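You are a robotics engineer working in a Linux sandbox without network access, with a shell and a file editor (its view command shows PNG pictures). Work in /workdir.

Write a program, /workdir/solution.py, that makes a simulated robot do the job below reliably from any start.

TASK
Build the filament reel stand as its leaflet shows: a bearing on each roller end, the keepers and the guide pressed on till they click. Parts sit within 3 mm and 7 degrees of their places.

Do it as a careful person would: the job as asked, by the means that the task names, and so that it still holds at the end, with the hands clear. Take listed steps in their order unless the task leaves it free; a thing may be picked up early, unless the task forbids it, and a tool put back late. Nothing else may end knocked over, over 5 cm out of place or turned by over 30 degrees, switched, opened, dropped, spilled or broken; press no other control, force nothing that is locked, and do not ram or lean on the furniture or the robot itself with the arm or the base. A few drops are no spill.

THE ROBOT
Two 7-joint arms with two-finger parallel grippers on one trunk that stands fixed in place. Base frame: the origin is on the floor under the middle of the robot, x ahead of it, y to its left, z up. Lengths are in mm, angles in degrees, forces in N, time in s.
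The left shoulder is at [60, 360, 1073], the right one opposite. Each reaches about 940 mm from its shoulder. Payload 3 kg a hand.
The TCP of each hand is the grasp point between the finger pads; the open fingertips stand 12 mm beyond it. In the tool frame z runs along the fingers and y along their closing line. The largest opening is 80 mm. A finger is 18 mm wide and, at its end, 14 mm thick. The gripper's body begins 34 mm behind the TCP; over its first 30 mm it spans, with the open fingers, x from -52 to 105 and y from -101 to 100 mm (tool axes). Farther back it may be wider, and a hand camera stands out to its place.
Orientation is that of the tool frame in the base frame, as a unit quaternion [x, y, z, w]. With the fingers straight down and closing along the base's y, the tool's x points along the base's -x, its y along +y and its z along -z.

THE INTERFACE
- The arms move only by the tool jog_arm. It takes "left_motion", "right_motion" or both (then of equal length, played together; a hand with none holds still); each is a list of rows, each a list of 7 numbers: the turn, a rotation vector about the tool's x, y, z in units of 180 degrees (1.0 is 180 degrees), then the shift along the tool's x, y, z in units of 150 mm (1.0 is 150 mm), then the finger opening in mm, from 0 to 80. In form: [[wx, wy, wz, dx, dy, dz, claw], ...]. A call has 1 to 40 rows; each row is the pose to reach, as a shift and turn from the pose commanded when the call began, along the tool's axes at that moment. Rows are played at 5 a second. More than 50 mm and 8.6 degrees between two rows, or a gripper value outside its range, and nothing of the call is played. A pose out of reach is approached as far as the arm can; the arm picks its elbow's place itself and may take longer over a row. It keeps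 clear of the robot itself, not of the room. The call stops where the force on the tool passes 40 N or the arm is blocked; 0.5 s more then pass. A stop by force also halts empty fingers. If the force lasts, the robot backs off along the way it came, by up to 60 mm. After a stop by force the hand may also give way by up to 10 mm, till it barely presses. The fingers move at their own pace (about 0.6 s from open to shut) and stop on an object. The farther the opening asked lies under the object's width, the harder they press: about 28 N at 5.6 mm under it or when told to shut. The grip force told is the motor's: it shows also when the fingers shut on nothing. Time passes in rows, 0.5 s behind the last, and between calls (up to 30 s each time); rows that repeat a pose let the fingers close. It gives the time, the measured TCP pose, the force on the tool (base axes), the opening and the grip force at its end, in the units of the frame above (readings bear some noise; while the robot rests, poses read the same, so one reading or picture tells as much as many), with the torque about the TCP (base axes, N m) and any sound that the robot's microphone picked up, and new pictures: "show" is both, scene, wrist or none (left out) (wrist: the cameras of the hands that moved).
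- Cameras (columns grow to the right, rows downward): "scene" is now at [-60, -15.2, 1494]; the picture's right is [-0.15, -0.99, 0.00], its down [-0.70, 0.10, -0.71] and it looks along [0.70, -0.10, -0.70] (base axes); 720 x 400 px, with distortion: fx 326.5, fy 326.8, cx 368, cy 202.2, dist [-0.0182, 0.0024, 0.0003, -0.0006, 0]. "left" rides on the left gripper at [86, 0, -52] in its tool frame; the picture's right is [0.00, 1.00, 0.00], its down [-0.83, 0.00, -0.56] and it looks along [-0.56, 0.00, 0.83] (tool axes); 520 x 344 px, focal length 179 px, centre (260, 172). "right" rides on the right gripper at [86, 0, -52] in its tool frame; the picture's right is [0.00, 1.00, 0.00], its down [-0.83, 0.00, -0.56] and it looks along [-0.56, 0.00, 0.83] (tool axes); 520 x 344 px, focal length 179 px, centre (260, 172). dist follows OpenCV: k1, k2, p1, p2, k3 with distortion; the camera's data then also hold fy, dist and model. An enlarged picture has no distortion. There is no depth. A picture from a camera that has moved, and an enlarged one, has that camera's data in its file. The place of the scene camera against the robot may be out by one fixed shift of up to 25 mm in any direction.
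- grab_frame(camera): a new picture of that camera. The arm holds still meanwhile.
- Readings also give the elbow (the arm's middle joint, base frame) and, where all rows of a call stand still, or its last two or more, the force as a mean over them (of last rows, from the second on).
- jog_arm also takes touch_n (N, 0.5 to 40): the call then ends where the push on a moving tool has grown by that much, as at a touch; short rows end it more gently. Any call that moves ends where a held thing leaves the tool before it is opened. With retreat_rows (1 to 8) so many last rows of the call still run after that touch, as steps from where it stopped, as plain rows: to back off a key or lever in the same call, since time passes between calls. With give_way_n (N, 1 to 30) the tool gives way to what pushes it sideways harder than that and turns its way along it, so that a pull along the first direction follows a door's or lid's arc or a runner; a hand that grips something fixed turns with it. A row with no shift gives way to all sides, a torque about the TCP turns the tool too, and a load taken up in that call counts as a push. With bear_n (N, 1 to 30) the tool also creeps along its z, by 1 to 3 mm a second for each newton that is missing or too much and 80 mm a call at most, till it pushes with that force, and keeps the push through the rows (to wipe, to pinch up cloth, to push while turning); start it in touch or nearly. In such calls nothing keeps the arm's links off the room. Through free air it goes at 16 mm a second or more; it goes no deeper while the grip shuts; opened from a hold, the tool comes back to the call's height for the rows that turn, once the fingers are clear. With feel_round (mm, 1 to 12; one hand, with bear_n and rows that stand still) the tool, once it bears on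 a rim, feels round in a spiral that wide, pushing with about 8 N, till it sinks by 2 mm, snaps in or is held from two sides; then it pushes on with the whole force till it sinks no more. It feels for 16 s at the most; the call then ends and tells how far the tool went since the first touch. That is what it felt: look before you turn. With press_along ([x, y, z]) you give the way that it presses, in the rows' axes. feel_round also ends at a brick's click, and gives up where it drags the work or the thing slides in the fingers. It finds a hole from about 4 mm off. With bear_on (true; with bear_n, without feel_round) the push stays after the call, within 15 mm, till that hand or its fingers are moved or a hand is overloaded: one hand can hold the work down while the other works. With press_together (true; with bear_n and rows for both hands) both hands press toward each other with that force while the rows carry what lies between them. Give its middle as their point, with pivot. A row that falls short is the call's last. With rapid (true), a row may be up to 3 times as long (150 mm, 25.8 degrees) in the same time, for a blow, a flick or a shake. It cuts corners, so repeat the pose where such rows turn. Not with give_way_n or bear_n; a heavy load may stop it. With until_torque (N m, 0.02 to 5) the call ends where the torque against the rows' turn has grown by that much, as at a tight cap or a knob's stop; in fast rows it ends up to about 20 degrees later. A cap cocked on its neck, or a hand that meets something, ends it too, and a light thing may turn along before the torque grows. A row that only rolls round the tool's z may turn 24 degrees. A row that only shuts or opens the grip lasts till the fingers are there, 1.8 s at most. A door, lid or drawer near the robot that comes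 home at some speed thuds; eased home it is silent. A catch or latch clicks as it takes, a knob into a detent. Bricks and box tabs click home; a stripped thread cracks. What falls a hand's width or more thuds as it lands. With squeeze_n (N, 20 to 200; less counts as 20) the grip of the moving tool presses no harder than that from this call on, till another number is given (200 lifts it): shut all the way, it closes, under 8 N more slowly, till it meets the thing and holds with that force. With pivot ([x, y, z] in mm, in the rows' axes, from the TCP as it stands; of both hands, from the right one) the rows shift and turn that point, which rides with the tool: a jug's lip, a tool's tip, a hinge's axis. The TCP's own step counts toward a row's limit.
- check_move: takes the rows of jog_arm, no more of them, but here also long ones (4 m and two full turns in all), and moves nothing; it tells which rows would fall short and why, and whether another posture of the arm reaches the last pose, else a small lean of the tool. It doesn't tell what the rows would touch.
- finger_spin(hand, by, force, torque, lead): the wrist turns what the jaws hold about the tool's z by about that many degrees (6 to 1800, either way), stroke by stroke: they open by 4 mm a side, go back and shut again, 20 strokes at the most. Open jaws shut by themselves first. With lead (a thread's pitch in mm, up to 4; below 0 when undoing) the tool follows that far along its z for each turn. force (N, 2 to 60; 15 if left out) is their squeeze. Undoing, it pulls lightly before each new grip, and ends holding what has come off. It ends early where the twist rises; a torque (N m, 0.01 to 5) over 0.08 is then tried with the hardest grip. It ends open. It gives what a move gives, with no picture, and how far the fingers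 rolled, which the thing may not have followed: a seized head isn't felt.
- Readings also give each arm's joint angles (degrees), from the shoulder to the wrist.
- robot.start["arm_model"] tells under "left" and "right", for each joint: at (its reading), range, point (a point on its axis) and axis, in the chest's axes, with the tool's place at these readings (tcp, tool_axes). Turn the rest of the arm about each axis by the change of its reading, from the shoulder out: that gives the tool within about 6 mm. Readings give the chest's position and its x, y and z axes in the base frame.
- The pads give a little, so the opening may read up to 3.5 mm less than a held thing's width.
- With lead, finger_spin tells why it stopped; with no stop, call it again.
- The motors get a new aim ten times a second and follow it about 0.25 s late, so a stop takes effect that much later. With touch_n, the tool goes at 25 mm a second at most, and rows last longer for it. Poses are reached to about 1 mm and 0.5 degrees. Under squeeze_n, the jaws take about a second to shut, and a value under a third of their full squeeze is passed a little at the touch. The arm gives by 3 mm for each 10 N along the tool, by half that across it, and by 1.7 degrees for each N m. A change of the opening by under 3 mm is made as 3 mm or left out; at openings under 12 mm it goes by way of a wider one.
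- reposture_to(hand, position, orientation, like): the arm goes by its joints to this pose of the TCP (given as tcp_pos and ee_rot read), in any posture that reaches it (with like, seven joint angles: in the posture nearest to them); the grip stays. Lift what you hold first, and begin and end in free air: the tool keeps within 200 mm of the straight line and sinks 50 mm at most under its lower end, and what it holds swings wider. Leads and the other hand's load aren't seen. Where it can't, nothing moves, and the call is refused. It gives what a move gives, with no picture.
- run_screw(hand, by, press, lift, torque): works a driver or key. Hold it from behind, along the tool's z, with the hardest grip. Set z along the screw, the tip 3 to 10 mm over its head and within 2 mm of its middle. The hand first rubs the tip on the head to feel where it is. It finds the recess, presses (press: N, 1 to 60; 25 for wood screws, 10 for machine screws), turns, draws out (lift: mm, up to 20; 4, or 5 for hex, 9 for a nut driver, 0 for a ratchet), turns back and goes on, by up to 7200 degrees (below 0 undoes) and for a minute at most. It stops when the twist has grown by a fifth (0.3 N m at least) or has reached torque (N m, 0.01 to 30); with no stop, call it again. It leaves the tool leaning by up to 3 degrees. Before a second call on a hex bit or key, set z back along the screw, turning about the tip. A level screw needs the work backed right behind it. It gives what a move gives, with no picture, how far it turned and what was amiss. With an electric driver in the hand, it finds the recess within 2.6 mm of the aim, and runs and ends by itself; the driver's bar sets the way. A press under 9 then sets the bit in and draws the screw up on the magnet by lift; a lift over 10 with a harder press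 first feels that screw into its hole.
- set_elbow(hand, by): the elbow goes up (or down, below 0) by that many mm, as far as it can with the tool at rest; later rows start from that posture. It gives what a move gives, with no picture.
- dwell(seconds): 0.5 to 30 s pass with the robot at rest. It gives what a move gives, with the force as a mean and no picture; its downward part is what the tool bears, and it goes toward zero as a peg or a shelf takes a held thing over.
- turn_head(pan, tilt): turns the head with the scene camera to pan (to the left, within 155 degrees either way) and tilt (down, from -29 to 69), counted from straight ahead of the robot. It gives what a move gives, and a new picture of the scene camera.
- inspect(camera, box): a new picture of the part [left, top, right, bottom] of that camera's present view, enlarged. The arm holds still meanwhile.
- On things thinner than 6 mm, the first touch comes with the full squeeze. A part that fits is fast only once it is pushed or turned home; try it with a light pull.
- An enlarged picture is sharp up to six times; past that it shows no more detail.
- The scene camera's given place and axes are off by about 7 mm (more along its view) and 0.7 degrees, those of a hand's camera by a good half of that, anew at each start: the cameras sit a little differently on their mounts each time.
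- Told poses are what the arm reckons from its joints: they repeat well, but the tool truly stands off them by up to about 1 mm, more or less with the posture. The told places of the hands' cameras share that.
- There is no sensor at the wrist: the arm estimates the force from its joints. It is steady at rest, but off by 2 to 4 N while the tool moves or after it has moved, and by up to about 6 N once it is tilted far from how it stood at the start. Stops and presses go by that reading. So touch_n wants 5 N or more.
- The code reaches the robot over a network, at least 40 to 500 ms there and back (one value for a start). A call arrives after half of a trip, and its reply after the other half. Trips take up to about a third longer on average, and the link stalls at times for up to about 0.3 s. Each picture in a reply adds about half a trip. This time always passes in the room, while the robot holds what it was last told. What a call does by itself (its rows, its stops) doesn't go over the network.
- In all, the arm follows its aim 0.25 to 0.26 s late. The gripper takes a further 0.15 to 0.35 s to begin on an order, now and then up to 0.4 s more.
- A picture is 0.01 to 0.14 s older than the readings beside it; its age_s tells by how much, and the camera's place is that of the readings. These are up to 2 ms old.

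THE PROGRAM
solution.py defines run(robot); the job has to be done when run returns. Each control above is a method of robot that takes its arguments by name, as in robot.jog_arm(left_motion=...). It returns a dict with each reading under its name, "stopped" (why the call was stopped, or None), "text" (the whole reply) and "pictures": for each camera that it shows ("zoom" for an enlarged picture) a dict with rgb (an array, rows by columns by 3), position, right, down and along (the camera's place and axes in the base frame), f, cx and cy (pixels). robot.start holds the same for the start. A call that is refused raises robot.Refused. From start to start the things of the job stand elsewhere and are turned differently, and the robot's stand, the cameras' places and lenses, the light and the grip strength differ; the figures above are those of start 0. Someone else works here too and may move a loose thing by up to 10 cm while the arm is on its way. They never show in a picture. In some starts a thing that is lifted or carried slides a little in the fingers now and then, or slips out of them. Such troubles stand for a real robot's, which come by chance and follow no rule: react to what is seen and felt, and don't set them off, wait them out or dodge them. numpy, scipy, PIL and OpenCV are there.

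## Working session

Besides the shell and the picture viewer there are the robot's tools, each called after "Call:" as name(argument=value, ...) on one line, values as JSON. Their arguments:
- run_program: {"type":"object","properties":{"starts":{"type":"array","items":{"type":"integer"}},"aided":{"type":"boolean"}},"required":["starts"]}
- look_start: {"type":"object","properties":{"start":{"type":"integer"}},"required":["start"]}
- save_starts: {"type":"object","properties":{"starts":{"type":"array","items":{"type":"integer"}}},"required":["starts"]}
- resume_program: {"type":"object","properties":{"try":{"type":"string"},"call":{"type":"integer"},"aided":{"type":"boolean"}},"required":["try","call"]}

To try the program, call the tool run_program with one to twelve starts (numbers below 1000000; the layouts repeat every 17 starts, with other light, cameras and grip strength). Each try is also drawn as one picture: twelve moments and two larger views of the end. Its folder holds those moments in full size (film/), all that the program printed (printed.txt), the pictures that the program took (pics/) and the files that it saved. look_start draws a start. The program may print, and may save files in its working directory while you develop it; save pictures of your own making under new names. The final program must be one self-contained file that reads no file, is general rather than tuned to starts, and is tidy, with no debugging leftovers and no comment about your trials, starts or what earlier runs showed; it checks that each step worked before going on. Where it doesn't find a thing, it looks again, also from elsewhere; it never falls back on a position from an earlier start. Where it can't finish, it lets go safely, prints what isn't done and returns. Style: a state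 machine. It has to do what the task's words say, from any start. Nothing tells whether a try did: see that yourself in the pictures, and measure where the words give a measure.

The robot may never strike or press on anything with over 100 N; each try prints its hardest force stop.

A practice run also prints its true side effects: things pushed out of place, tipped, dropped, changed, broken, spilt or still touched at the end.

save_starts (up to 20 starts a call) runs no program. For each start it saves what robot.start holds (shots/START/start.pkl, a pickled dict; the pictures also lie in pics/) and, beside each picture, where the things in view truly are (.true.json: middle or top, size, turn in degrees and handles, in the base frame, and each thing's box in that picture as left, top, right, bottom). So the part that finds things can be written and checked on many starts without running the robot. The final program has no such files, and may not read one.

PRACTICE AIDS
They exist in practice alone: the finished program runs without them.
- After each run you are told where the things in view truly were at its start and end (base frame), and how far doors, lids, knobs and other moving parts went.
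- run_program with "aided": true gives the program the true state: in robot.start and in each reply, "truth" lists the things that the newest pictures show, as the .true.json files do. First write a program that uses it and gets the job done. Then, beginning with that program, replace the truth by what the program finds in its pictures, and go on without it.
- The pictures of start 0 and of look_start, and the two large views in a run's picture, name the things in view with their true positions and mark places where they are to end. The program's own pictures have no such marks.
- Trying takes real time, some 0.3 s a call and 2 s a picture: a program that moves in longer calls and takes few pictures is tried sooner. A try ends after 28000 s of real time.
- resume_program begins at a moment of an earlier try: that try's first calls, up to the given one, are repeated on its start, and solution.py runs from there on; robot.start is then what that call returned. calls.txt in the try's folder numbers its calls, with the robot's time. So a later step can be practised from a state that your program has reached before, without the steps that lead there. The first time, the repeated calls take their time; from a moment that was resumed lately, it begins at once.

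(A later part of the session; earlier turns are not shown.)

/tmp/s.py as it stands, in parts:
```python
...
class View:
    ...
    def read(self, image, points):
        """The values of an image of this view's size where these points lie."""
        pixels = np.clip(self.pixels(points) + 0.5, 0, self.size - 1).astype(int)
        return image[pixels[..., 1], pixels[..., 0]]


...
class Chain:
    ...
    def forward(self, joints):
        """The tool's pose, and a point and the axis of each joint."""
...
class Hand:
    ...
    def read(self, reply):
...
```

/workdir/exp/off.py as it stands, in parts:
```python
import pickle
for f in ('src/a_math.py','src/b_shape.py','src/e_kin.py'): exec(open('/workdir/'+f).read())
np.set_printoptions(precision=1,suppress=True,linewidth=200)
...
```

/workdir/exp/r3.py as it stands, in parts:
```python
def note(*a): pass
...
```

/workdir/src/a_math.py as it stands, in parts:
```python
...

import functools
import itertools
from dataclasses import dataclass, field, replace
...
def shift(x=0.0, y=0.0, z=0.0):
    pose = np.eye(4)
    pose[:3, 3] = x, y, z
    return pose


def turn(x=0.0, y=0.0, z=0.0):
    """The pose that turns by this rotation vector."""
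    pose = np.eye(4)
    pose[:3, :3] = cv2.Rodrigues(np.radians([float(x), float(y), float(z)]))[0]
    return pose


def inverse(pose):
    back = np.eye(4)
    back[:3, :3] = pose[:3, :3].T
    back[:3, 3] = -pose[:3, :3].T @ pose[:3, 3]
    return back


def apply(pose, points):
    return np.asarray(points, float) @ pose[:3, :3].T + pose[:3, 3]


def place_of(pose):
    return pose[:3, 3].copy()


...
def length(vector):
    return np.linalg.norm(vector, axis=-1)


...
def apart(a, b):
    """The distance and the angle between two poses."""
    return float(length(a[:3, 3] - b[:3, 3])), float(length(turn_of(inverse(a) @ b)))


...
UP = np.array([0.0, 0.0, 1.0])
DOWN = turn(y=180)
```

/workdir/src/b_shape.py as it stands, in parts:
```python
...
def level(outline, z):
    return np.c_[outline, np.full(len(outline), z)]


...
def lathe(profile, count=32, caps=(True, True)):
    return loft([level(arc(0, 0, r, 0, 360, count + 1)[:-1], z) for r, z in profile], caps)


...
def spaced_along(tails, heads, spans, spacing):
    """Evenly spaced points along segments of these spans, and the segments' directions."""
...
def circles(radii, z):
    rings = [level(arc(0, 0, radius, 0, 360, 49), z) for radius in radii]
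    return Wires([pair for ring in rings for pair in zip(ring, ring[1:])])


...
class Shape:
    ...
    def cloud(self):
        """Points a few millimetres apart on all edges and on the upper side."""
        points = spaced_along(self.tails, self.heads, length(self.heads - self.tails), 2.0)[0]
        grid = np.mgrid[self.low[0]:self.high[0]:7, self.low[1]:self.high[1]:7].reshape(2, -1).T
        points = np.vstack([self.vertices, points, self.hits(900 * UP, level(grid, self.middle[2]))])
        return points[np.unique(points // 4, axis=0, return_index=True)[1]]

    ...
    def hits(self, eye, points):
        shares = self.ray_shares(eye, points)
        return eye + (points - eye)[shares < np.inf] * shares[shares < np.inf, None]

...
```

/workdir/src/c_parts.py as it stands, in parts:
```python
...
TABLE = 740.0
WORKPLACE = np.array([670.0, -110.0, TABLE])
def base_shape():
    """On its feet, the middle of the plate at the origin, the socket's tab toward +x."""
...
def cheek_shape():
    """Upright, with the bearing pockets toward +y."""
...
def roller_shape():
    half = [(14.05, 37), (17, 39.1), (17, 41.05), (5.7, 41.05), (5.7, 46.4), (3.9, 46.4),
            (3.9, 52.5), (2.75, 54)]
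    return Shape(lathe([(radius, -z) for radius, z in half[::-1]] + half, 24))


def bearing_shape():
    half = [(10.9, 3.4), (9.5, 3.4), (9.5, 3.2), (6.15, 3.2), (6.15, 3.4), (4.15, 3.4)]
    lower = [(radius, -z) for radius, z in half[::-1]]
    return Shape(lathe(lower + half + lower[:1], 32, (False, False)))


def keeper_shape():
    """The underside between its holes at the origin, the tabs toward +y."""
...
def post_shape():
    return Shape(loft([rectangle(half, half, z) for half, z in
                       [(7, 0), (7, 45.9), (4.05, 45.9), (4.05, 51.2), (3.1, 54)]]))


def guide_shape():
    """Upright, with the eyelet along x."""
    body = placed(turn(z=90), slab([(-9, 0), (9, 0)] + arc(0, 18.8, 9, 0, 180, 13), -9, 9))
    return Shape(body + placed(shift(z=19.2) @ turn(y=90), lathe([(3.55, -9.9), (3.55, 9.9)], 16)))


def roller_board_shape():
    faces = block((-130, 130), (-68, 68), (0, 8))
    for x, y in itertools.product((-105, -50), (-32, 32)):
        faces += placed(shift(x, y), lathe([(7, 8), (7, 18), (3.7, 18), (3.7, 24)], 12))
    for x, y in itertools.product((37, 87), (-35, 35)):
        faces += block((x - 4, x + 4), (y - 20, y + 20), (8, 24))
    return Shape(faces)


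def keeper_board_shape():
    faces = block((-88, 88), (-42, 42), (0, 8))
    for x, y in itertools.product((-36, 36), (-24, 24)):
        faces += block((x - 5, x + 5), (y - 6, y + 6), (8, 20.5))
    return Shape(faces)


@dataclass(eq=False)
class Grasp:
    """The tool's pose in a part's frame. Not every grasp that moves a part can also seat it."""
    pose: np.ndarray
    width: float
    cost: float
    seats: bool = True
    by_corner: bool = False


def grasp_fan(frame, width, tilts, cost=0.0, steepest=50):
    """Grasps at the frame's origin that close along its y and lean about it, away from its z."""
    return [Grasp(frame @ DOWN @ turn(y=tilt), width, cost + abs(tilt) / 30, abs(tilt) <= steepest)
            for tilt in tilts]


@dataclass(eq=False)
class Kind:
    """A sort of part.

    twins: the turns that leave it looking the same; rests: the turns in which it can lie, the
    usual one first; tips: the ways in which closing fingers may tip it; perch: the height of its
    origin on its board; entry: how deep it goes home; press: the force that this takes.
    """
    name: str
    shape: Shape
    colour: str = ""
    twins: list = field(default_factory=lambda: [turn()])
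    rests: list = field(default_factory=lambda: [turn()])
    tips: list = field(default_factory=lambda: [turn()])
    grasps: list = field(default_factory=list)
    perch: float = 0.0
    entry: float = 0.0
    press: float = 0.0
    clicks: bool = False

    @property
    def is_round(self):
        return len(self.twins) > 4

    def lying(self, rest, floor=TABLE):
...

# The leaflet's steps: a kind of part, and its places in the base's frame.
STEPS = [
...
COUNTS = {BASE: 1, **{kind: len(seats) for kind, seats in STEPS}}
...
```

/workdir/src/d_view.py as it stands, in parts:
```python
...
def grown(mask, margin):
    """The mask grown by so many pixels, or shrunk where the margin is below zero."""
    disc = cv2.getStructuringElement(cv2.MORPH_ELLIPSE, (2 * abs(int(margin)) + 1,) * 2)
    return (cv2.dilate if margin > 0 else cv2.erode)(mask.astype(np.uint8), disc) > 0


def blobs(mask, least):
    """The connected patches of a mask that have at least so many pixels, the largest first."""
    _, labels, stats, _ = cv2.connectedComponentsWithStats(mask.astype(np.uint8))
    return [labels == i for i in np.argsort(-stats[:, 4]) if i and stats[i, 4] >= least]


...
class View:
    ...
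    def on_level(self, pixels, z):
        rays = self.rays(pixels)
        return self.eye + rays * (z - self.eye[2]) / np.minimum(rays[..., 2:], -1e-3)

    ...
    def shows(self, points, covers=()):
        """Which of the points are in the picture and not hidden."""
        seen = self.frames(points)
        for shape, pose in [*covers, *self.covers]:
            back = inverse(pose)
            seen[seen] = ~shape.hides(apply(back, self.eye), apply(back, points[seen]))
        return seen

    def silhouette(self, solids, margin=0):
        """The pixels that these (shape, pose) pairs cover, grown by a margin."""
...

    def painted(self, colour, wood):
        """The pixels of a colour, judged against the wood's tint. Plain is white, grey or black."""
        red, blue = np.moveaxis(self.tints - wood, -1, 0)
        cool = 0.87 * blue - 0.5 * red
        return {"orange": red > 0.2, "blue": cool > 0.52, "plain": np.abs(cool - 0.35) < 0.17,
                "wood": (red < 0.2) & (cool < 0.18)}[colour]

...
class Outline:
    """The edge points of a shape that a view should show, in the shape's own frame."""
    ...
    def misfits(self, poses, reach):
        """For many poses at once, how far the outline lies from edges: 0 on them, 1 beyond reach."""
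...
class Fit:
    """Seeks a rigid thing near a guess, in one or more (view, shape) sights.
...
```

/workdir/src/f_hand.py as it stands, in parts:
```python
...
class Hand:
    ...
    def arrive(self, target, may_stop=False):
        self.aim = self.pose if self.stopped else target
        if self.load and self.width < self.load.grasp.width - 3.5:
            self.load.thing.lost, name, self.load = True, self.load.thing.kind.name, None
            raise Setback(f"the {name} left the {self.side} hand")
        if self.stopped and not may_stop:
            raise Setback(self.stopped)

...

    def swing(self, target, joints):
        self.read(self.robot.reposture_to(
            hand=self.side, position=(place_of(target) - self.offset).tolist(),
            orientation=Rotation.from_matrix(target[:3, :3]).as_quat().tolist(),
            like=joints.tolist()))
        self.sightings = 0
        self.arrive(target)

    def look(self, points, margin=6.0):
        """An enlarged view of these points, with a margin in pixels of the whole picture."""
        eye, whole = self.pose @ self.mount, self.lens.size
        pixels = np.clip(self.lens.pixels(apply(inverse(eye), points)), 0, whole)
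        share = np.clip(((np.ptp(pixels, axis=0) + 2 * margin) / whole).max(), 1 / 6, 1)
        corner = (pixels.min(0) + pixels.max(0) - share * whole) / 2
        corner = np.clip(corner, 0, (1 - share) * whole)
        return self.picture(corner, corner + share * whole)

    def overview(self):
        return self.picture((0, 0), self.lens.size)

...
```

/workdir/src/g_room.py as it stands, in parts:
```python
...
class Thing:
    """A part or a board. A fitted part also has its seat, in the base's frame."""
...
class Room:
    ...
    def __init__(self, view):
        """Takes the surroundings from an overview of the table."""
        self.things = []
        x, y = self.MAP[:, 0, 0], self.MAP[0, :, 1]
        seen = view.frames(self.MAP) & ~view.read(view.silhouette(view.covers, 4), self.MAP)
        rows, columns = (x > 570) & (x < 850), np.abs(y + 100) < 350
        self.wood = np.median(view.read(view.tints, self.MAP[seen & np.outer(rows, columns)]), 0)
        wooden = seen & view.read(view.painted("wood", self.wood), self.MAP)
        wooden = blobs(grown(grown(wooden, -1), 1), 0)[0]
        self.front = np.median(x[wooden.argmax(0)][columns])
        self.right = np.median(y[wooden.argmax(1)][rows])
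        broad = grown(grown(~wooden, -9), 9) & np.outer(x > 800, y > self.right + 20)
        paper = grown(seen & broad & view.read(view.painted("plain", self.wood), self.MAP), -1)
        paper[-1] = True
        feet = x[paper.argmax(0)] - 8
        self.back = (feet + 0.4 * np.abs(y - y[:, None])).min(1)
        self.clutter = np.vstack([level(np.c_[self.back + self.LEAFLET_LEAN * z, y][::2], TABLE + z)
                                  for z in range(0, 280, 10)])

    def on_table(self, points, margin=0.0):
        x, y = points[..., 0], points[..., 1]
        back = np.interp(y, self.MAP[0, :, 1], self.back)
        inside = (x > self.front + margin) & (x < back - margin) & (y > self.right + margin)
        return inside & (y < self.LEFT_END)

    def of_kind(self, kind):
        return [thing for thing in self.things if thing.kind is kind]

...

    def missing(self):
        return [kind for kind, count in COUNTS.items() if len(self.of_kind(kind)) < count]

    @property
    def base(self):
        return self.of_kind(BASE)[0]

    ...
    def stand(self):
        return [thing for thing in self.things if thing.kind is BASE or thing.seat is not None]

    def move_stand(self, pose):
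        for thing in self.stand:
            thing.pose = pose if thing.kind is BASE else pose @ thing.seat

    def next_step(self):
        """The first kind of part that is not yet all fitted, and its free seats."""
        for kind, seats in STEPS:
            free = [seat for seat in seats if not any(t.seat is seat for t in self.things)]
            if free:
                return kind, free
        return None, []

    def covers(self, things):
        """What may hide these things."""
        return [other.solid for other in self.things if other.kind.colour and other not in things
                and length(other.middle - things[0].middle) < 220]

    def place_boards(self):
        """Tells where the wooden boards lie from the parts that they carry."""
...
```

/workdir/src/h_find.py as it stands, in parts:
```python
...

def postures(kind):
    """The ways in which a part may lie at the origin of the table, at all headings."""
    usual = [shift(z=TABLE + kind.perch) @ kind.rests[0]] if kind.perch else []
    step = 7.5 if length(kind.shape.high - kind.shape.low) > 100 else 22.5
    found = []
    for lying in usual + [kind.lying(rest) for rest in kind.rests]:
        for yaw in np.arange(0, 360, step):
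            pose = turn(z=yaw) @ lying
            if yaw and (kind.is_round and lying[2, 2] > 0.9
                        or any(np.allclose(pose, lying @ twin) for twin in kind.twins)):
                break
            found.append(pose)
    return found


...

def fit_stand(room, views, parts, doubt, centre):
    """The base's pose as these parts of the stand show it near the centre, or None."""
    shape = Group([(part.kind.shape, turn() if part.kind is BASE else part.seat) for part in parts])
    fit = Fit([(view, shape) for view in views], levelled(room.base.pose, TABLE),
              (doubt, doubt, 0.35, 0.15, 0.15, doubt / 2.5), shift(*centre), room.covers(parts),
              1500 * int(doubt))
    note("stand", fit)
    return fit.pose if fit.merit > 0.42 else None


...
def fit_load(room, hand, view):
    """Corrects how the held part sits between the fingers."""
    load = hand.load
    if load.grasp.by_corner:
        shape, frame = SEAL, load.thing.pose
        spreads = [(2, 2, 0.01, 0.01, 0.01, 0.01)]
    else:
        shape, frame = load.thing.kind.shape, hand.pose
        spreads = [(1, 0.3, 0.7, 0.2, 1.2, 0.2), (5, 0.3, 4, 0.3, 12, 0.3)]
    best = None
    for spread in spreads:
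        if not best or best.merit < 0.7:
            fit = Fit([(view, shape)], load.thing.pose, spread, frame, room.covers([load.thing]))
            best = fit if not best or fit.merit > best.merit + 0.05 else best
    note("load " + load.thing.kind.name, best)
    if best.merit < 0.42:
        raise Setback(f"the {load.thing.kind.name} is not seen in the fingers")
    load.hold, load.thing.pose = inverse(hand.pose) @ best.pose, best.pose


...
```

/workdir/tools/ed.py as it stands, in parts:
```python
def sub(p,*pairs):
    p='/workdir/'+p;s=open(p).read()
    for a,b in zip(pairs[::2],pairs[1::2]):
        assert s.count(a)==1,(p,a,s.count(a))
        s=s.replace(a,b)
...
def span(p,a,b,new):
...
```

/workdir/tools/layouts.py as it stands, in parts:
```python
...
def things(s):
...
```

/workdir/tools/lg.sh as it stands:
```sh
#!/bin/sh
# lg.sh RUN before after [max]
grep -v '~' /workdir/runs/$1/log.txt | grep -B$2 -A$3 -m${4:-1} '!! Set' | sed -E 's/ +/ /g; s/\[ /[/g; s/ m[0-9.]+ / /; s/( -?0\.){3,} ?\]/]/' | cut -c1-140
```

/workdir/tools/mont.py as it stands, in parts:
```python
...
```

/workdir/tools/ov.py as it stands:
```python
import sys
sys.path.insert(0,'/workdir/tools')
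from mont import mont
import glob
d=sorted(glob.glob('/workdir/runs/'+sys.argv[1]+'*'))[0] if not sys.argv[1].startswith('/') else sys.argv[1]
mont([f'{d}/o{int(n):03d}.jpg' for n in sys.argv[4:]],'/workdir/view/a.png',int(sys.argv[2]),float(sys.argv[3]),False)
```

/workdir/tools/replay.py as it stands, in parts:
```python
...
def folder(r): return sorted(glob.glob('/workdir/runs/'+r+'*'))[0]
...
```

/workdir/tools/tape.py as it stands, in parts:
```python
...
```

Call:
run_program(starts=[38,40])

```text
start 38: the program ran to its end; ended at 101 s after 92 calls; force stops 0; side effects: none; picture: runs/027_start38/film.png
truly, at the start (base frame, mm): reel stand base middle [670.0, -64.0, 751.0], turned -116.0 degrees; side cheek middle [877.0, -93.0, 764.0], turned -109.0 degrees; side cheek middle [753.0, -285.0, 764.0], turned -2.0 degrees; reel roller middle [813.0, 196.0, 770.0], turned -88.0 degrees; black-sealed bearing middle [646.0, 188.0, 761.0], turned -88.0 degrees; black-sealed bearing middle [648.0, 124.0, 761.0], turned -88.0 degrees; reel roller middle [815.0, 126.0, 770.0], turned -88.0 degrees; black-sealed bearing middle [701.0, 190.0, 761.0], turned -88.0 degrees; black-sealed bearing middle [703.0, 126.0, 761.0], turned -88.0 degrees; guide post middle [779.0, -249.0, 767.0], turned 125.0 degrees; bearing keeper middle [689.0, -367.0, 761.0], turned 18.0 degrees; bearing keeper middle [703.0, -413.0, 761.0], turned 18.0 degrees; filament guide middle [898.0, -272.0, 754.0], turned 20.0 degrees; keeper board middle [696.0, -392.0, 750.0], turned -72.0 degrees; roller parts board middle [752.0, 159.0, 752.0], turned -88.0 degrees
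truly, at the end (base frame, mm): reel stand base middle [671.0, -64.0, 751.0], turned -116.0 degrees; side cheek middle [721.0, -69.0, 771.0], turned -116.0 degrees; side cheek middle [752.0, -313.0, 753.0], turned -2.0 degrees; reel roller middle [813.0, 196.0, 770.0], turned -88.0 degrees; black-sealed bearing middle [646.0, 188.0, 761.0], turned -88.0 degrees; black-sealed bearing middle [648.0, 124.0, 761.0], turned -88.0 degrees; reel roller middle [815.0, 126.0, 770.0], turned -88.0 degrees; black-sealed bearing middle [701.0, 190.0, 761.0], turned -88.0 degrees; black-sealed bearing middle [703.0, 126.0, 761.0], turned -88.0 degrees; guide post middle [779.0, -249.0, 767.0], turned 125.0 degrees; bearing keeper middle [689.0, -367.0, 761.0], turned 18.0 degrees; bearing keeper middle [703.0, -413.0, 761.0], turned 18.0 degrees; filament guide middle [898.0, -272.0, 754.0], turned 20.0 degrees; keeper board middle [696.0, -392.0, 750.0], turned -72.0 degrees
Setback: the cheek left the right hand
Setback: there is no way to fit a cheek
Setback: there is no way to fit a cheek
Setback: there is no way to fit a cheek
Setback: there is no way to fit a cheek
Not done: cheek
real 133s cpu 17s

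start 40: the program ran to its end; ended at 147 s after 109 calls; force stops 0; side effects: none; picture: runs/027_start40/film.png
truly, at the start (base frame, mm): reel stand base middle [656.0, -101.0, 751.0], turned 168.0 degrees; side cheek middle [826.0, -116.0, 764.0], turned -78.0 degrees; side cheek middle [639.0, -262.0, 764.0], turned 0.0 degrees; reel roller middle [733.0, 180.0, 770.0], turned -64.0 degrees; black-sealed bearing middle [584.0, 103.0, 761.0], turned -64.0 degrees; black-sealed bearing middle [613.0, 45.0, 761.0], turned -64.0 degrees; reel roller middle [764.0, 117.0, 770.0], turned -64.0 degrees; black-sealed bearing middle [634.0, 127.0, 761.0], turned -64.0 degrees; black-sealed bearing middle [662.0, 70.0, 761.0], turned -64.0 degrees; guide post middle [696.0, -455.0, 767.0], turned -97.0 degrees; bearing keeper middle [772.0, -329.0, 761.0], turned -14.0 degrees; bearing keeper middle [760.0, -376.0, 761.0], turned -14.0 degrees; filament guide middle [805.0, -234.0, 754.0], turned -14.0 degrees; roller parts board middle [693.0, 121.0, 752.0], turned -64.0 degrees; keeper board middle [766.0, -354.0, 750.0], turned -104.0 degrees
truly, at the end (base frame, mm): reel stand base middle [656.0, -101.0, 751.0], turned 168.0 degrees; side cheek middle [683.0, -57.0, 771.0], turned -12.0 degrees; side cheek middle [663.0, -152.0, 771.0], turned 168.0 degrees; reel roller middle [733.0, 180.0, 770.0], turned -64.0 degrees; black-sealed bearing middle [584.0, 103.0, 761.0], turned -64.0 degrees; black-sealed bearing middle [613.0, 45.0, 761.0], turned -64.0 degrees; reel roller middle [764.0, 117.0, 770.0], turned -64.0 degrees; black-sealed bearing middle [634.0, 127.0, 761.0], turned -64.0 degrees; black-sealed bearing middle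 [662.0, 70.0, 761.0], turned -64.0 degrees; guide post middle [696.0, -455.0, 767.0], turned -97.0 degrees; bearing keeper middle [683.0, -56.0, 789.0], turned -12.0 degrees; bearing keeper middle [662.0, -153.0, 789.0], turned 168.0 degrees; filament guide middle [805.0, -234.0, 754.0], turned -14.0 degrees
True [(20, [-0.1, -0.7, 18.4], np.float64(800.3)), (22, [-1.7, -0.9, 21.0], np.float64(799.4))]
True [(20, [-1.6, -1.9, 19.6], np.float64(800.9)), (22, [-2.5, -2.1, 22.1], np.float64(799.9))]
The stand is built.
real 209s cpu 14s
```

```bash
cd /workdir && python tools/tape.py 025_start41 144 145; grep -v '~' runs/025_start38/log.txt | grep -B1 -A1 'no way there'; grep -v '~' runs/025_start47/log.txt | grep -A40 -m1 '!! Set' | grep -E 'sits|miss|!!|take'| cut -c1-100; tools/lg.sh 025_start48 3 1 3 | tail -5; python tools/ov.py 025_start47 3 0.8 70 82 80
```

```text
144 jog_ r 5r [  0.    0.    0.   72.    0.  -50.4  17. ] {} [635.1 119.6 877. ] F [ 0.1 -0.6  2.3] w 20.9 21.5 j [36 41  0 96 94 34 57] 
145 reposture_to {'hand': 'right', 'position': array([566.9, -79.2, 877.3]), 'orientation': array([-0.3,  0.9,  0.1,  0.3]), 'like': array([  17.8,   23.4,   19.4,  121. ,  116.7,   -4. , -124.8])} it found no way there; nothing moved
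c115 == fit t146
!! Setback: it found no way there; nothing moved
c117 == recover t147
!! Setback: the bearing does not sit in its place
c188 sits bearing #85 s0.75 m0.71 at[ 736.1 -147.7  779.8] d[ 5.57 -0.99  6.29  1.69 -0.51  7.92]
c189 sits bearing #87 s0.77 m0.76 at[ 620.1 -149.3  771.7] d[-0.74 -3.48 -1.54  6.52 -0.01 -0.06]
c190 sits bearing #89 s0.33 m0.29 at[622.7 -46.5 773.3] d[ 1.07 -1.58 -0.18  0.97  0.05  0.04]
c202 sits bearing #92 s0.05 m0.03 at[ 732.3 -145.9  774.1] d[ 0.98 -0.01  0.33 -0.03 -0.04  0.04]
c203 sits bearing #94 s0.00 m0.00 at[ 621.7 -144.2  773.6] d[0. 0. 0. 0. 0. 0.]
c204 sits bearing #96 s0.61 m0.56 at[622.5 -38.5 770.8] d[  0.04   5.67  -2.7  -16.84   0.16   0.08]
c211 sits bearing #99 s0.30 m0.29 at[ 732.  -148.5  773. ] d[-0.2  -0.7  -0.3   0.11  0.01  0.11]
c212 sits bearing #101 s0.31 m0.30 at[ 623.  -147.5  773. ] d[ 0.51 -0.62 -0.3  -0.29  0.04  0.19]
c213 sits bearing #103 s0.00 m0.00 at[622.4 -47.6 772.4] d[-1.26 -1.54 -0.83  0.56  0.04 -0.17]
c217 == take bearing right at[608. 148. 776.] lean60 cost6.5 seat[-55.   50.4  33.6] t303
c242 miss 0.0 [-0.23  0.2   2.19] [0.31 0.29 2.23]
c364 == take post right at[899. -101. 781.] lean40 cost8.8 seat[106. 0. 8.] t622
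c368 locate post #127 s0.77 at[902.3 -99.7 739.9] d[2.89 1.21 -0.04 -0.02 -0.01 0.53]
c373 closed 17.1
!! Setback: the fingers did not close well on the post
c373 == recover t640
```

View /workdir/view/a.png

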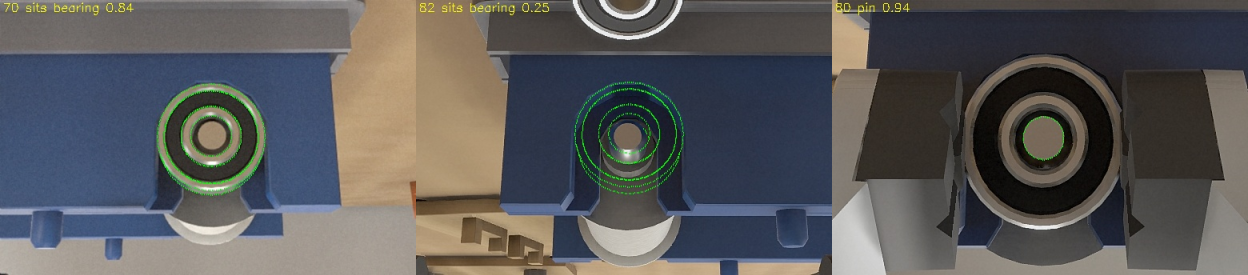

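```bash
cd /workdir && for r in 025_start35 025_start44 025_start48 027_start38; do echo == $r; grep -E -B2 -A9 'left the (left|right) hand' runs/$r/log.txt | grep -E 'STOP|spot|== (fit|take)' | sed -E 's/ +/ /g; s/\[ /[/g; s/d\[.*\]//; s/: the held.*//' | cut -c1-100; done; python - <<'E'
exec(open('/workdir/exp/lib.py').read())
def last(r,k):
    T=pickle.load(open(folder(r)+'/tape.pkl','rb'))
    P=[t[2]['pictures']['zoom'] for t in T[1:] if t[0]=='inspect' and t[1]['box'][2]-t[1]['box'][0]>500]
    return cv2.imdecode(P[k]['rgb'],1)[...,::-1]
cv2.imwrite('view/a.png',cv2.resize(np.hstack([last('025_start44',-1)[:250],last('027_start38',-1)[:250]]),None,fx=1.4,fy=1.4,interpolation=cv2.INTER_CUBIC))
E
```

```text
== 025_start35
c47 == fit t60
c48 STOP stopped in row 4 (right hand)
c55 ~spot cheek #33 s0.79 m0.78 at[633.2 -279. 739.9]  0.75 1.0
c55 == take cheek right at[633. -279. 775.] lean0 cost0.2 seat[0. 48. 8.] t67
c61 == fit t78
c155 == fit t228
c156 STOP stopped in row 3 (left hand)
c164 ~spot bearing #70 s0.66 m0.66 at[577.4 133. 743.4]  0.77 0.92
c164 ~spot bearing #71 s0.81 m0.81 at[574.8 116.5 761.5]  0.73 0.98
c164 == take bearing right at[575. 112. 776.] lean55 cost4.0 seat[55. 50.4 33.6] t239
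== 025_start44
c112 STOP stopped in row 5 (left hand)
c120 ~spot bearing #53 s0.76 m0.76 at[678.2 208. 743.4]  0.63 0.58
c120 == take bearing left at[598. 178. 776.] lean55 cost3.3 seat[-55. 50.4 33.6] t168
c135 == fit t191
c136 STOP stopped in row 3 (left hand)
c144 ~spot bearing #57 s0.78 m0.78 at[615.9 156.6 743.4]  0.66 0.97
c144 == take bearing right at[657. 110. 776.] lean55 cost3.7 seat[55. -50.4 33.6] t200
== 025_start48
c47 == fit t68
c48 STOP stopped in row 4 (right hand)
c55 ~spot cheek #30 s0.78 m0.78 at[692.9 -267.6 739.9]  0.77 1.0
c55 == take cheek right at[693. -268. 775.] lean0 cost0.1 seat[0. 48. 8.] t76
c61 == fit t88
c250 STOP stopped (right hand)
c258 ~spot bearing #95 s0.88 m0.88 at[717.9 32.7 743.4]  0.68 0.99
c258 == take bearing left at[718. 33. 755.] lean0 cost0.1 to[665. 15. 751. 0. 0. 0.] t431
== 027_start38
c49 == fit t55
c50 STOP stopped in row 4 (right hand)
```

View /workdir/view/a.png

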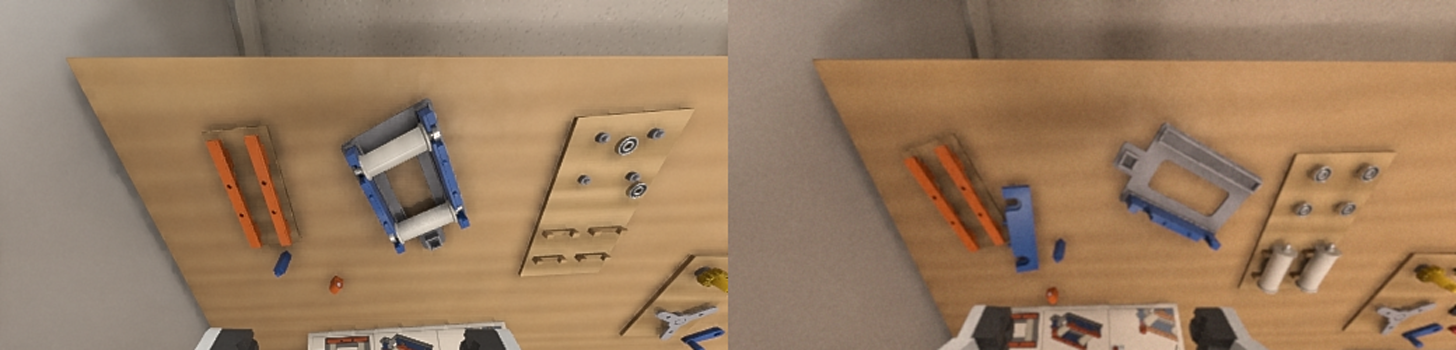

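```bash
cd /workdir && cp -r src /tmp/src_v1 && python - <<'E'
import sys;sys.path.insert(0,'tools')
from ed import *
# ---- shapes
span('src/b_shape.py','        """Points a few millimetres apart on all edges','        return points[np.unique(points // 4','''        """Points a few millimetres apart on all edges, on the top and on the long sides."""
        points = [self.vertices,
                  spaced_along(self.tails, self.heads, length(self.heads - self.tails), 2.0)[0]]
        for way in np.array([UP, (0, 1, 0), (0, -1, 0)]):
            ticks = [[middle] if flat else np.arange(low, high, 7)
                     for flat, low, middle, high in zip(way, self.low, self.middle, self.high)]
            points.append(self.hits(900 * way, np.array(list(itertools.product(*ticks)))))
        points = np.vstack(points)
''')
# ---- parts
sub('src/c_parts.py','''(-68, 68), (0, 8))''','''(-68, 68), (0, 10))''','lathe([(7, 8), (7, 18)','lathe([(7, 10), (7, 18)','(y - 20, y + 20), (8, 24))','(y - 20, y + 20), (10, 24))',
 '(-42, 42), (0, 8))','(-42, 42), (0, 10))','(y - 6, y + 6), (8, 20.5))','(y - 6, y + 6), (10, 20.5))')
span('src/c_parts.py','@dataclass(eq=False)\nclass Grasp',"# The leaflet's steps",'''@dataclass(eq=False)
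class Grasp:
    """The tool's pose in a part's frame. Not every grasp that moves a part can also seat it."""
    pose: np.ndarray
    width: float
    cost: float
    seats: bool = True
    on_edges: bool = False
    by_corner: bool = False


def fan(frame, width, tilts, cost=0.0, depth=None, **traits):
    """Grasps that close along the frame's y and lean about it, away from its z.

    The TCP lies on the frame's origin; with a depth, the fingertips end that far under it instead.
    """
    grasps = []
    for tilt in tilts:
        tool = DOWN @ turn(y=tilt)
        if depth is not None:
            tool = shift(z=-depth - apply(tool, [(-8.8, 0, 12), (8.8, 0, 12)])[:, 2].min()) @ tool
        grasps.append(Grasp(frame @ tool, width, cost + abs(tilt) / 30, **traits))
    return grasps


@dataclass(eq=False)
class Kind:
    """A sort of part.

    twins: the turns that leave it looking the same; stances: the turns in which it can be stood on
    the table, the usual one first; tumbles: further turns in which it may come to lie; tips: the
    ways in which closing fingers may tip it; perch: the height of its origin on its board; entry:
    how deep it goes home; press: the force that this takes.
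    """
    name: str
    shape: Shape
    colour: str = ""
    twins: list = field(default_factory=lambda: [turn()])
    stances: list = field(default_factory=lambda: [turn()])
    tumbles: list = field(default_factory=list)
    tips: list = field(default_factory=lambda: [turn()])
    grasps: list = field(default_factory=list)
    perch: float = 0.0
    entry: float = 0.0
    press: float = 0.0
    clicks: bool = False

    @property
    def is_round(self):
        return len(self.twins) > 4

    @property
    def size(self):
        return self.shape.high - self.shape.low

    def lying(self, pose, floor=TABLE):
        return shift(z=floor - apply(pose, self.shape.vertices)[:, 2].min()) @ pose


HALF_TURNS = [turn(), turn(z=180)]
QUARTER_TURNS = [turn(z=z) for z in range(0, 360, 90)]
ALL_ROUND = [turn(z=z) @ turn(x=x) for x in (0, 180) for z in range(0, 360, 15)]
UPRIGHT_OR_ON_END = [turn(), turn(y=90), turn(y=-90)]
ROLLED = [turn(x=x) for x in range(30, 360, 30)]
PAD_CORNER = np.array([-8.5, 0.0, 11.3])
CORNER_BITE = 2.4
SEAL = circles([9.47, 6.13], 3.3)
PIN_TIP = circles([2.75], 3.6)

BASE = Kind("base", base_shape(), "plain")
CHEEK = Kind("cheek", cheek_shape(), "blue", stances=UPRIGHT_OR_ON_END, tumbles=ROLLED,
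             entry=9, press=10)
ROLLER = Kind("roller", roller_shape(), "plain", ALL_ROUND, [turn(y=90)], [turn(y=70)],
              perch=30, entry=30)
BEARING = Kind("bearing", bearing_shape(), "plain", ALL_ROUND, perch=21.5,
               tumbles=[turn(y=y) for y in (30, 60, 90)])
KEEPER = Kind("keeper", keeper_shape(), "orange", stances=UPRIGHT_OR_ON_END, tumbles=ROLLED,
              perch=20.5, entry=7.1, press=30, clicks=True)
POST = Kind("post", post_shape(), "blue", QUARTER_TURNS, entry=14, press=10,
            tumbles=[turn(y=y) for y in (90, 65, 115)])
GUIDE = Kind("guide", guide_shape(), "orange", HALF_TURNS, entry=8, press=26, clicks=True,
             tumbles=[turn(x=90), turn(y=87), turn(x=55), turn(y=55)])
ROLLER_BOARD = Kind("roller board", roller_board_shape())
KEEPER_BOARD = Kind("keeper board", keeper_board_shape())

# Grasps for parts that stand as usual.
LEANS = (0, 10, -10, 20, -20, 30, -30, 40, 50)
CHEEK.tips += [shift(z=35) @ turn(x=x) @ shift(z=-35) for x in (10, -10, 17, -17, 24, -24)]
for half_turn in HALF_TURNS:
    for along in (0, -34, 34):
        CHEEK.grasps += fan(shift(along, 0, 35) @ half_turn, 12, LEANS, abs(along) / 20)
    for across in (-48, 48):
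        BASE.grasps += fan(shift(0, across, 17) @ half_turn, 19.3, LEANS, 1, depth=6.5)
    KEEPER.grasps += fan(shift(0, 1.6, 12) @ half_turn, 15.3, LEANS)
ROLLER.grasps += fan(turn(y=-90) @ shift(z=3), 28, LEANS)
POST.grasps += fan(shift(z=41), 14, LEANS + (60,))
GUIDE.grasps += fan(shift(z=14), 18, LEANS, depth=11.5)
GUIDE.grasps += fan(shift(z=14) @ turn(z=90), 18.5, LEANS, 1.5, depth=11.5)
BEARING.grasps += [Grasp(shift(z=3.5 - CORNER_BITE) @ DOWN @ turn(y=tilt) @ shift(*-PAD_CORNER),
                         22, abs(tilt - 55) / 5, by_corner=True) for tilt in (55, 50, 60)]

# Grasps for parts that have tumbled, stand on end, or are turned awkwardly.
for half_turn in HALF_TURNS:
    for roll, along in itertools.product((90, -90), (0, 35, -35, 73)):
        CHEEK.grasps += fan(shift(z=20) @ turn(x=roll) @ half_turn @ shift(along), 40, LEANS,
                            abs(along) / 40, depth=3.5, seats=False)
    for roll, width, depth in ((0, 15.3, 2), (180, 15.3, 2), (90, 8.5, 4), (-90, 8.5, 4),
                               (-30, 17.5, 4.5)):
        for along in (0, 32, -32):
            KEEPER.grasps += fan(shift(0, 1.6, 4.25) @ turn(x=roll) @ half_turn @ shift(along),
                                 width, LEANS, 1 + abs(along) / 40, depth, on_edges=roll == -30,
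                                 seats=roll == -30 and not along)
    CHEEK.grasps += fan(half_turn @ shift(72, 0, 31), 12, (45, 55), seats=False)
    KEEPER.grasps += fan(shift(y=1.6) @ half_turn @ shift(70), 15.3, (42, 50), depth=2, seats=False)
for twist in (20, -20, 45):
    POST.grasps += fan(shift(z=41) @ turn(z=twist), 19, LEANS + (60,), 1,
                       seats=False, on_edges=True)
    for quarter_turn in QUARTER_TURNS[:2]:
        GUIDE.grasps += fan(shift(z=14) @ quarter_turn @ turn(z=twist), 24, LEANS, 1, depth=9,
                            seats=False, on_edges=True)
for lean, half_turn in itertools.product(LEANS, HALF_TURNS):
    toward_top = bool(lean * half_turn[0, 0] >= 30)
    POST.grasps += fan(shift(z=39) @ turn(y=-90) @ half_turn, 14, [lean], 1, 4.5, seats=toward_top)
    for quarter_turn, width in zip(QUARTER_TURNS, (18, 19)):
        GUIDE.grasps += fan(shift(z=14) @ quarter_turn @ turn(y=-90) @ half_turn, width, [lean],
                            1, 6.5, seats=toward_top)
BEARING.grasps += fan(turn(), 22, LEANS, depth=1.6, seats=False)

''')
# ---- hand
sub('src/f_hand.py','self.width < self.load.grasp.width - 3.5:','self.width < self.opening + 1.5:')
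span('src/f_hand.py','    def swing(','    def look(','''    def swing(self, target, joints):
        """Goes by the joints, in stages, to this posture; tells whether the robot found a way."""
        count = int(np.abs(joints - self.joints)[:6].max() / 65) + 1
        stages = np.linspace(self.joints, joints, count + 1)[1:]
        for stage, pose in zip(stages, [self.chain.forward(j)[0] for j in stages[:-1]] + [target]):
            try:
                self.read(self.robot.reposture_to(
                    hand=self.side, position=(place_of(pose) - self.offset).tolist(),
                    orientation=Rotation.from_matrix(pose[:3, :3]).as_quat().tolist(),
                    like=stage.tolist()))
            except self.robot.Refused:
                note("refused", place_of(self.pose), place_of(pose), self.joints, stage)
                return False
            self.sightings = 0
            self.arrive(pose)
        return True

''')
# ---- room
sub('src/g_room.py','''        self.things = []
''','''        self.things, self.last_seen, self.failures = [], {}, collections.Counter()
''','''    def missing(self):
        return [kind for kind, count in COUNTS.items() if len(self.of_kind(kind)) < count]
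''','''    def others(self, thing):
        return [other for other in self.things if other is not thing]

    def missing(self):
        return [kind for kind, count in COUNTS.items() if len(self.of_kind(kind)) < count]

    def forget(self, thing):
        self.things, self.last_seen[thing.kind] = self.others(thing), thing.pose

    def adopt(self, thing):
        """Takes in a part that was found. One that clicks counts as fitted only by its click."""
        if thing.kind is BASE:
            thing.seat = turn()
        elif not thing.kind.clicks:
            for seat, twin in itertools.product(self.free_seats(thing.kind), thing.kind.twins):
                distance, angle = apart(self.base.pose @ seat, thing.pose @ twin)
                if distance < 2.8 and angle < (10 if thing.kind.is_round else 6):
                    thing.seat = seat
        self.things.append(thing)
''','''        return [thing for thing in self.things if thing.kind is BASE or thing.seat is not None]
''','''        return [thing for thing in self.things if thing.seat is not None]
''','''            thing.pose = pose if thing.kind is BASE else pose @ thing.seat
''','''            thing.pose = pose @ thing.seat
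''','''        return None, []

''','''        return None, []

    def free_seats(self, kind):
        due, seats = self.next_step()
        return seats if kind is due and self.stand else []

''')
sub('src/a_math.py','import functools\n','import collections\nimport functools\n')
# ---- find
span('src/h_find.py','def postures(kind):','def fit_stand(','''def postures(kind, turns):
    """The part in these turns, at all headings that look different."""
    for lying in turns:
        for yaw in np.arange(0, 360, 7.5 if length(kind.size) > 100 else 22.5):
            pose = turn(z=yaw) @ lying
            if yaw and (kind.is_round and lying[2, 2] > 0.9
                        or any(np.allclose(pose, lying @ twin) for twin in kind.twins)):
                break
            yield pose


def usual_postures(kind):
    return [shift(z=TABLE + kind.perch) @ pose if kind.perch else kind.lying(pose)
            for pose in postures(kind, kind.stances[:1])]


def any_postures(kind):
    return [kind.lying(pose, TABLE + floor) for floor in (0, 10, 22, 42)
            for pose in postures(kind, kind.stances[:1] + kind.tumbles)]


@functools.cache
def lookalikes(kind):
    """The turns of a part that leave its bulk about where it was."""
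    cloud, found = kind.shape.cloud, [turn()]
    about, tree = shift(*cloud.mean(0)), cKDTree(cloud)
    for step in Rotation.create_group("O").as_rotvec(degrees=True)[:0 if kind.is_round else None]:
        flip = about @ turn(*step) @ inverse(about)
        if (tree.query(apply(flip, cloud))[0].mean() < 3.2
                and all(apart(flip, known @ twin)[1] > 1 for known in found for twin in kind.twins)):
            found.append(flip)
    return found


def guesses(kind, views, masks, tried):
    """The few poses in which a part lies best within the masks and along the pictures' edges."""
    softs = [cv2.blur(mask.astype(np.float32), (5, 5)) for mask in masks]
    inside = views[0].hull(views[0].grid[masks[0]])
    pitch = max(2, int(np.sqrt(inside.sum() * len(views) / 450)))
    pixels = views[0].grid[::pitch, ::pitch][inside[::pitch, ::pitch]]
    filled = []
    for posture in tried:
        middle = apply(posture, kind.shape.middle)
        offsets = views[0].on_level(pixels, middle[2]) - middle
        skins = offsets[:, None] + apply(posture, kind.shape.skin)
        fills = np.mean([view.read(soft, skins).mean(1) for view, soft in zip(views, softs)], 0)
        best = np.argsort(-fills)[:60]
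        filled.append((fills[best], offsets[best], posture))
    rated = []
    for fills, offsets, posture in sorted(filled, key=lambda entry: -entry[0][0])[:40 * len(views)]:
        poses = np.array([shift(*offset) @ posture for offset in offsets])
        outlines = [Outline(view, kind.shape, poses[0], (), 50) for view in views]
        if fills[0] > 0.4 and all(outline.pixel_length > 30 for outline in outlines):
            merits = fills - 0.7 * np.mean([o.misfits(poses, 2 * pitch + 4) for o in outlines], 0)
            rated.append((merits.max(), poses[merits.argmax()]))
    return [pose for _, pose in sorted(rated, key=lambda pair: -pair[0])[:8]]


def flat_spread(doubt, twist):
    """The spread of a thing that keeps its height and its level."""
    return doubt, doubt, 0.1, 0.1, 0.1, twist


def unexplained(room, view, colour):
    """The pixels of this colour on the table that belong to no known part."""
    known = [thing.solid for thing in room.things
             if thing.kind.colour == colour or thing.kind.colour and colour == "plain"]
    mask = view.painted(colour, room.wood) & ~view.silhouette(known + view.covers, view.focal / 90)
    if colour == "plain":
        mask &= ~grown(view.painted("blue", room.wood), 2)
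    height = TABLE if colour == "plain" else TABLE + 15
    return mask & room.on_table(view.on_level(view.grid, height), 4)


def patches(room, overview, colour, near):
    """The unexplained patches of a colour, as pixels; large ones and those near a place first."""
    found = [overview.grid[patch]
             for patch in blobs(grown(unexplained(room, overview, colour), 1), 20)]
    return sorted(found, key=lambda pixels: length(
        overview.on_level(pixels.mean(0), TABLE)[:2] - near[:2]) - len(pixels) / 3)


def spot(room, kind, views, points, hints=()):
    """The part of this kind that lies among these points, or None.

    One view finds a part that stands as usual; two find it however it lies.
    """
    masks = [unexplained(room, view, kind.colour)
             & grown(view.hull(view.pixels(points)), view.focal / 70) for view in views]
    masks, place = [grown(grown(mask, -1), 1) for mask in masks], points.mean(0)
    paints = [grown(view.painted(kind.colour, room.wood), 1) for view in views]
    covers = room.covers([Thing(kind, shift(*place))])
    area = masks[0].sum() * (length(place - views[0].eye) / views[0].focal) ** 2
    tried = usual_postures(kind) if len(views) == 1 else any_postures(kind)
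    starts = list(hints)
    if area > 0.5 * np.prod(np.sort(kind.size)[::2]):
        starts += guesses(kind, views, masks, tried)

    def rated(guess):
        if len(views) == 1:
            spread, frame, effort = flat_spread(3, 450 / length(kind.size)), None, 1500
        else:
            arms = np.hypot(np.roll(kind.size, 1), np.roll(kind.size, 2))
            spread, effort = (2.5, 2.5, 2.5, *np.clip(300 / arms, 4, 12)), 6000
            frame = guess @ shift(*kind.shape.middle)
        fit = Fit([(view, kind.shape) for view in views], guess, spread, frame, covers, effort)
        thing, skin = Thing(kind, fit.pose), apply(fit.pose, kind.shape.skin)
        fill = np.concatenate([view.read(paint, skin[view.shows(skin, covers)])
                               for view, paint in zip(views, paints)] + [[0, 0]]).mean()
        share = np.mean([view.silhouette([thing.solid])[mask].sum() / (mask.sum() + 200)
                         for view, mask in zip(views, masks)])
        fits_in = thing.cloud[:, 2].min() > TABLE - 5 and all(
            length(other.middle - thing.middle) > 6 for other in room.of_kind(kind))
        note("~spot " + kind.name, fit, fill, share)
        return (fit.score + 0.5 * (fill + share)) * (fits_in and fill > 0.5), fit.score, thing

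    ratings = [rated(guess) for guess in starts]
    if ratings and len(views) > 1:
        best = max(ratings, key=lambda rating: rating[0])[2]
        ratings += [rated(best.pose @ flip) for flip in lookalikes(kind)]
    total, score, thing = max(ratings, key=lambda rating: rating[0], default=(0, 0, None))
    note("spot " + kind.name, total, score, *([thing.middle, thing.pose[2, :3]] if thing else []))
    return thing if score > 0.5 and total > 1.2 else None


def settle(thing):
    """Takes a part that lies all but flat on one of its sides to lie quite flat."""
    up = max([*thing.pose[:3, :3].T, *-thing.pose[:3, :3].T], key=lambda axis: axis[2])
    about = shift(*thing.middle)
    flat = about @ turn(*np.degrees(np.cross(up, UP))) @ inverse(about) @ thing.pose
    if length(apply(flat, thing.kind.shape.cloud) - thing.cloud).max() < 1.4:
        thing.pose = flat


def search(room, hand, overview):
    """Looks closely at the unexplained patches of an overview for parts that stand as usual."""
    for colour in ("blue", "orange", "plain"):
        for pixels in patches(room, overview, colour, WORKPLACE)[:16]:
            kinds = [kind for kind in room.missing() if kind.colour == colour]
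            if not kinds:
                break
            points = overview.on_level(pixels, TABLE)
            view = hand.look(points)
            for kind in kinds:
                while kind in room.missing() and (thing := spot(room, kind, [view], points)):
                    room.adopt(thing)
    room.place_boards()


def leads(room, overview, kind):
    """Where a missing part may be, as sets of points: on unexplained patches, or in its seats."""
    near = place_of(room.last_seen.get(kind, shift(*WORKPLACE)))
    found = [np.vstack([overview.on_level(pixels, TABLE + z) for z in (0, 30)])
             for pixels in patches(room, overview, kind.colour, near)[:5]]
    seats = [Thing(kind, room.base.pose @ seat) for seat in room.free_seats(kind)]
    return found[:1] + [s.cloud for s in seats if length((s.middle - near)[:2]) < 60] + found[1:]


def forget_moved(room, overview):
    """Drops the loose parts that the overview does not show where they were."""
    for thing in [thing for thing in room.things if thing.lost]:
        room.forget(thing)
    for thing in [thing for thing in room.things if thing.kind.colour and thing.seat is None]:
        skin = apply(thing.pose, thing.kind.shape.skin)
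        skin = skin[overview.shows(skin, room.covers([thing]))]
        painted = grown(overview.painted(thing.kind.colour, room.wood), 2)
        if len(skin) > 15 and overview.read(painted, skin).mean() < 0.75:
            note("forgets " + thing.kind.name, overview.read(painted, skin).mean())
            room.forget(thing)


def locate(room, hand, thing):
    """Corrects the pose of a loose part from close by; tells whether it is still there."""
    kind, covers, about = thing.kind, room.covers([thing]), shift(*thing.middle)
    view = hand.look(thing.corners, margin=14)
    spread = flat_spread(3, 250 / length(np.ptp(thing.corners, axis=0)[:2]).clip(38))
    poses = [thing.pose @ flip for flip in lookalikes(kind)]
    fit = max((Fit([(view, kind.shape)], pose, spread, about, covers, 5000)
               for pose in poses if np.allclose(pose[2, :3], thing.pose[2, :3], atol=0.03)),
              key=lambda fit: fit.merit)
    note("locate " + kind.name, fit)
    thing.lost = fit.merit < 0.5
    thing.pose = thing.pose if thing.lost else fit.pose
    return not thing.lost


''')
sub('src/h_find.py','turn() if part.kind is BASE else part.seat) for','part.seat) for',
'''        spreads = [(1, 0.3, 0.7, 0.2, 1.2, 0.2), (5, 0.3, 4, 0.3, 12, 0.3)]
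''','''        spreads = [(1, 0.3, 0.7, 0.2, 1.2, 0.2), (5, 0.3, 4, 0.3, 12, 0.3), (3, 1, 3, 8, 4, 8)]
        if load.grasp.on_edges:
            spreads[0] = (1, 0.4, 0.8, 3, 1.2, 3)
''')
sub('src/d_view.py','''    def painted(self''','''    def hull(self, pixels):
        outline = cv2.convexHull(np.clip(pixels, -5000, 5000).astype(np.int32))
        return cv2.fillConvexPoly(np.zeros(self.rgb.shape[:2], np.uint8), outline, 1) > 0

    def painted(self''')
E
```

```text
(no output)
```

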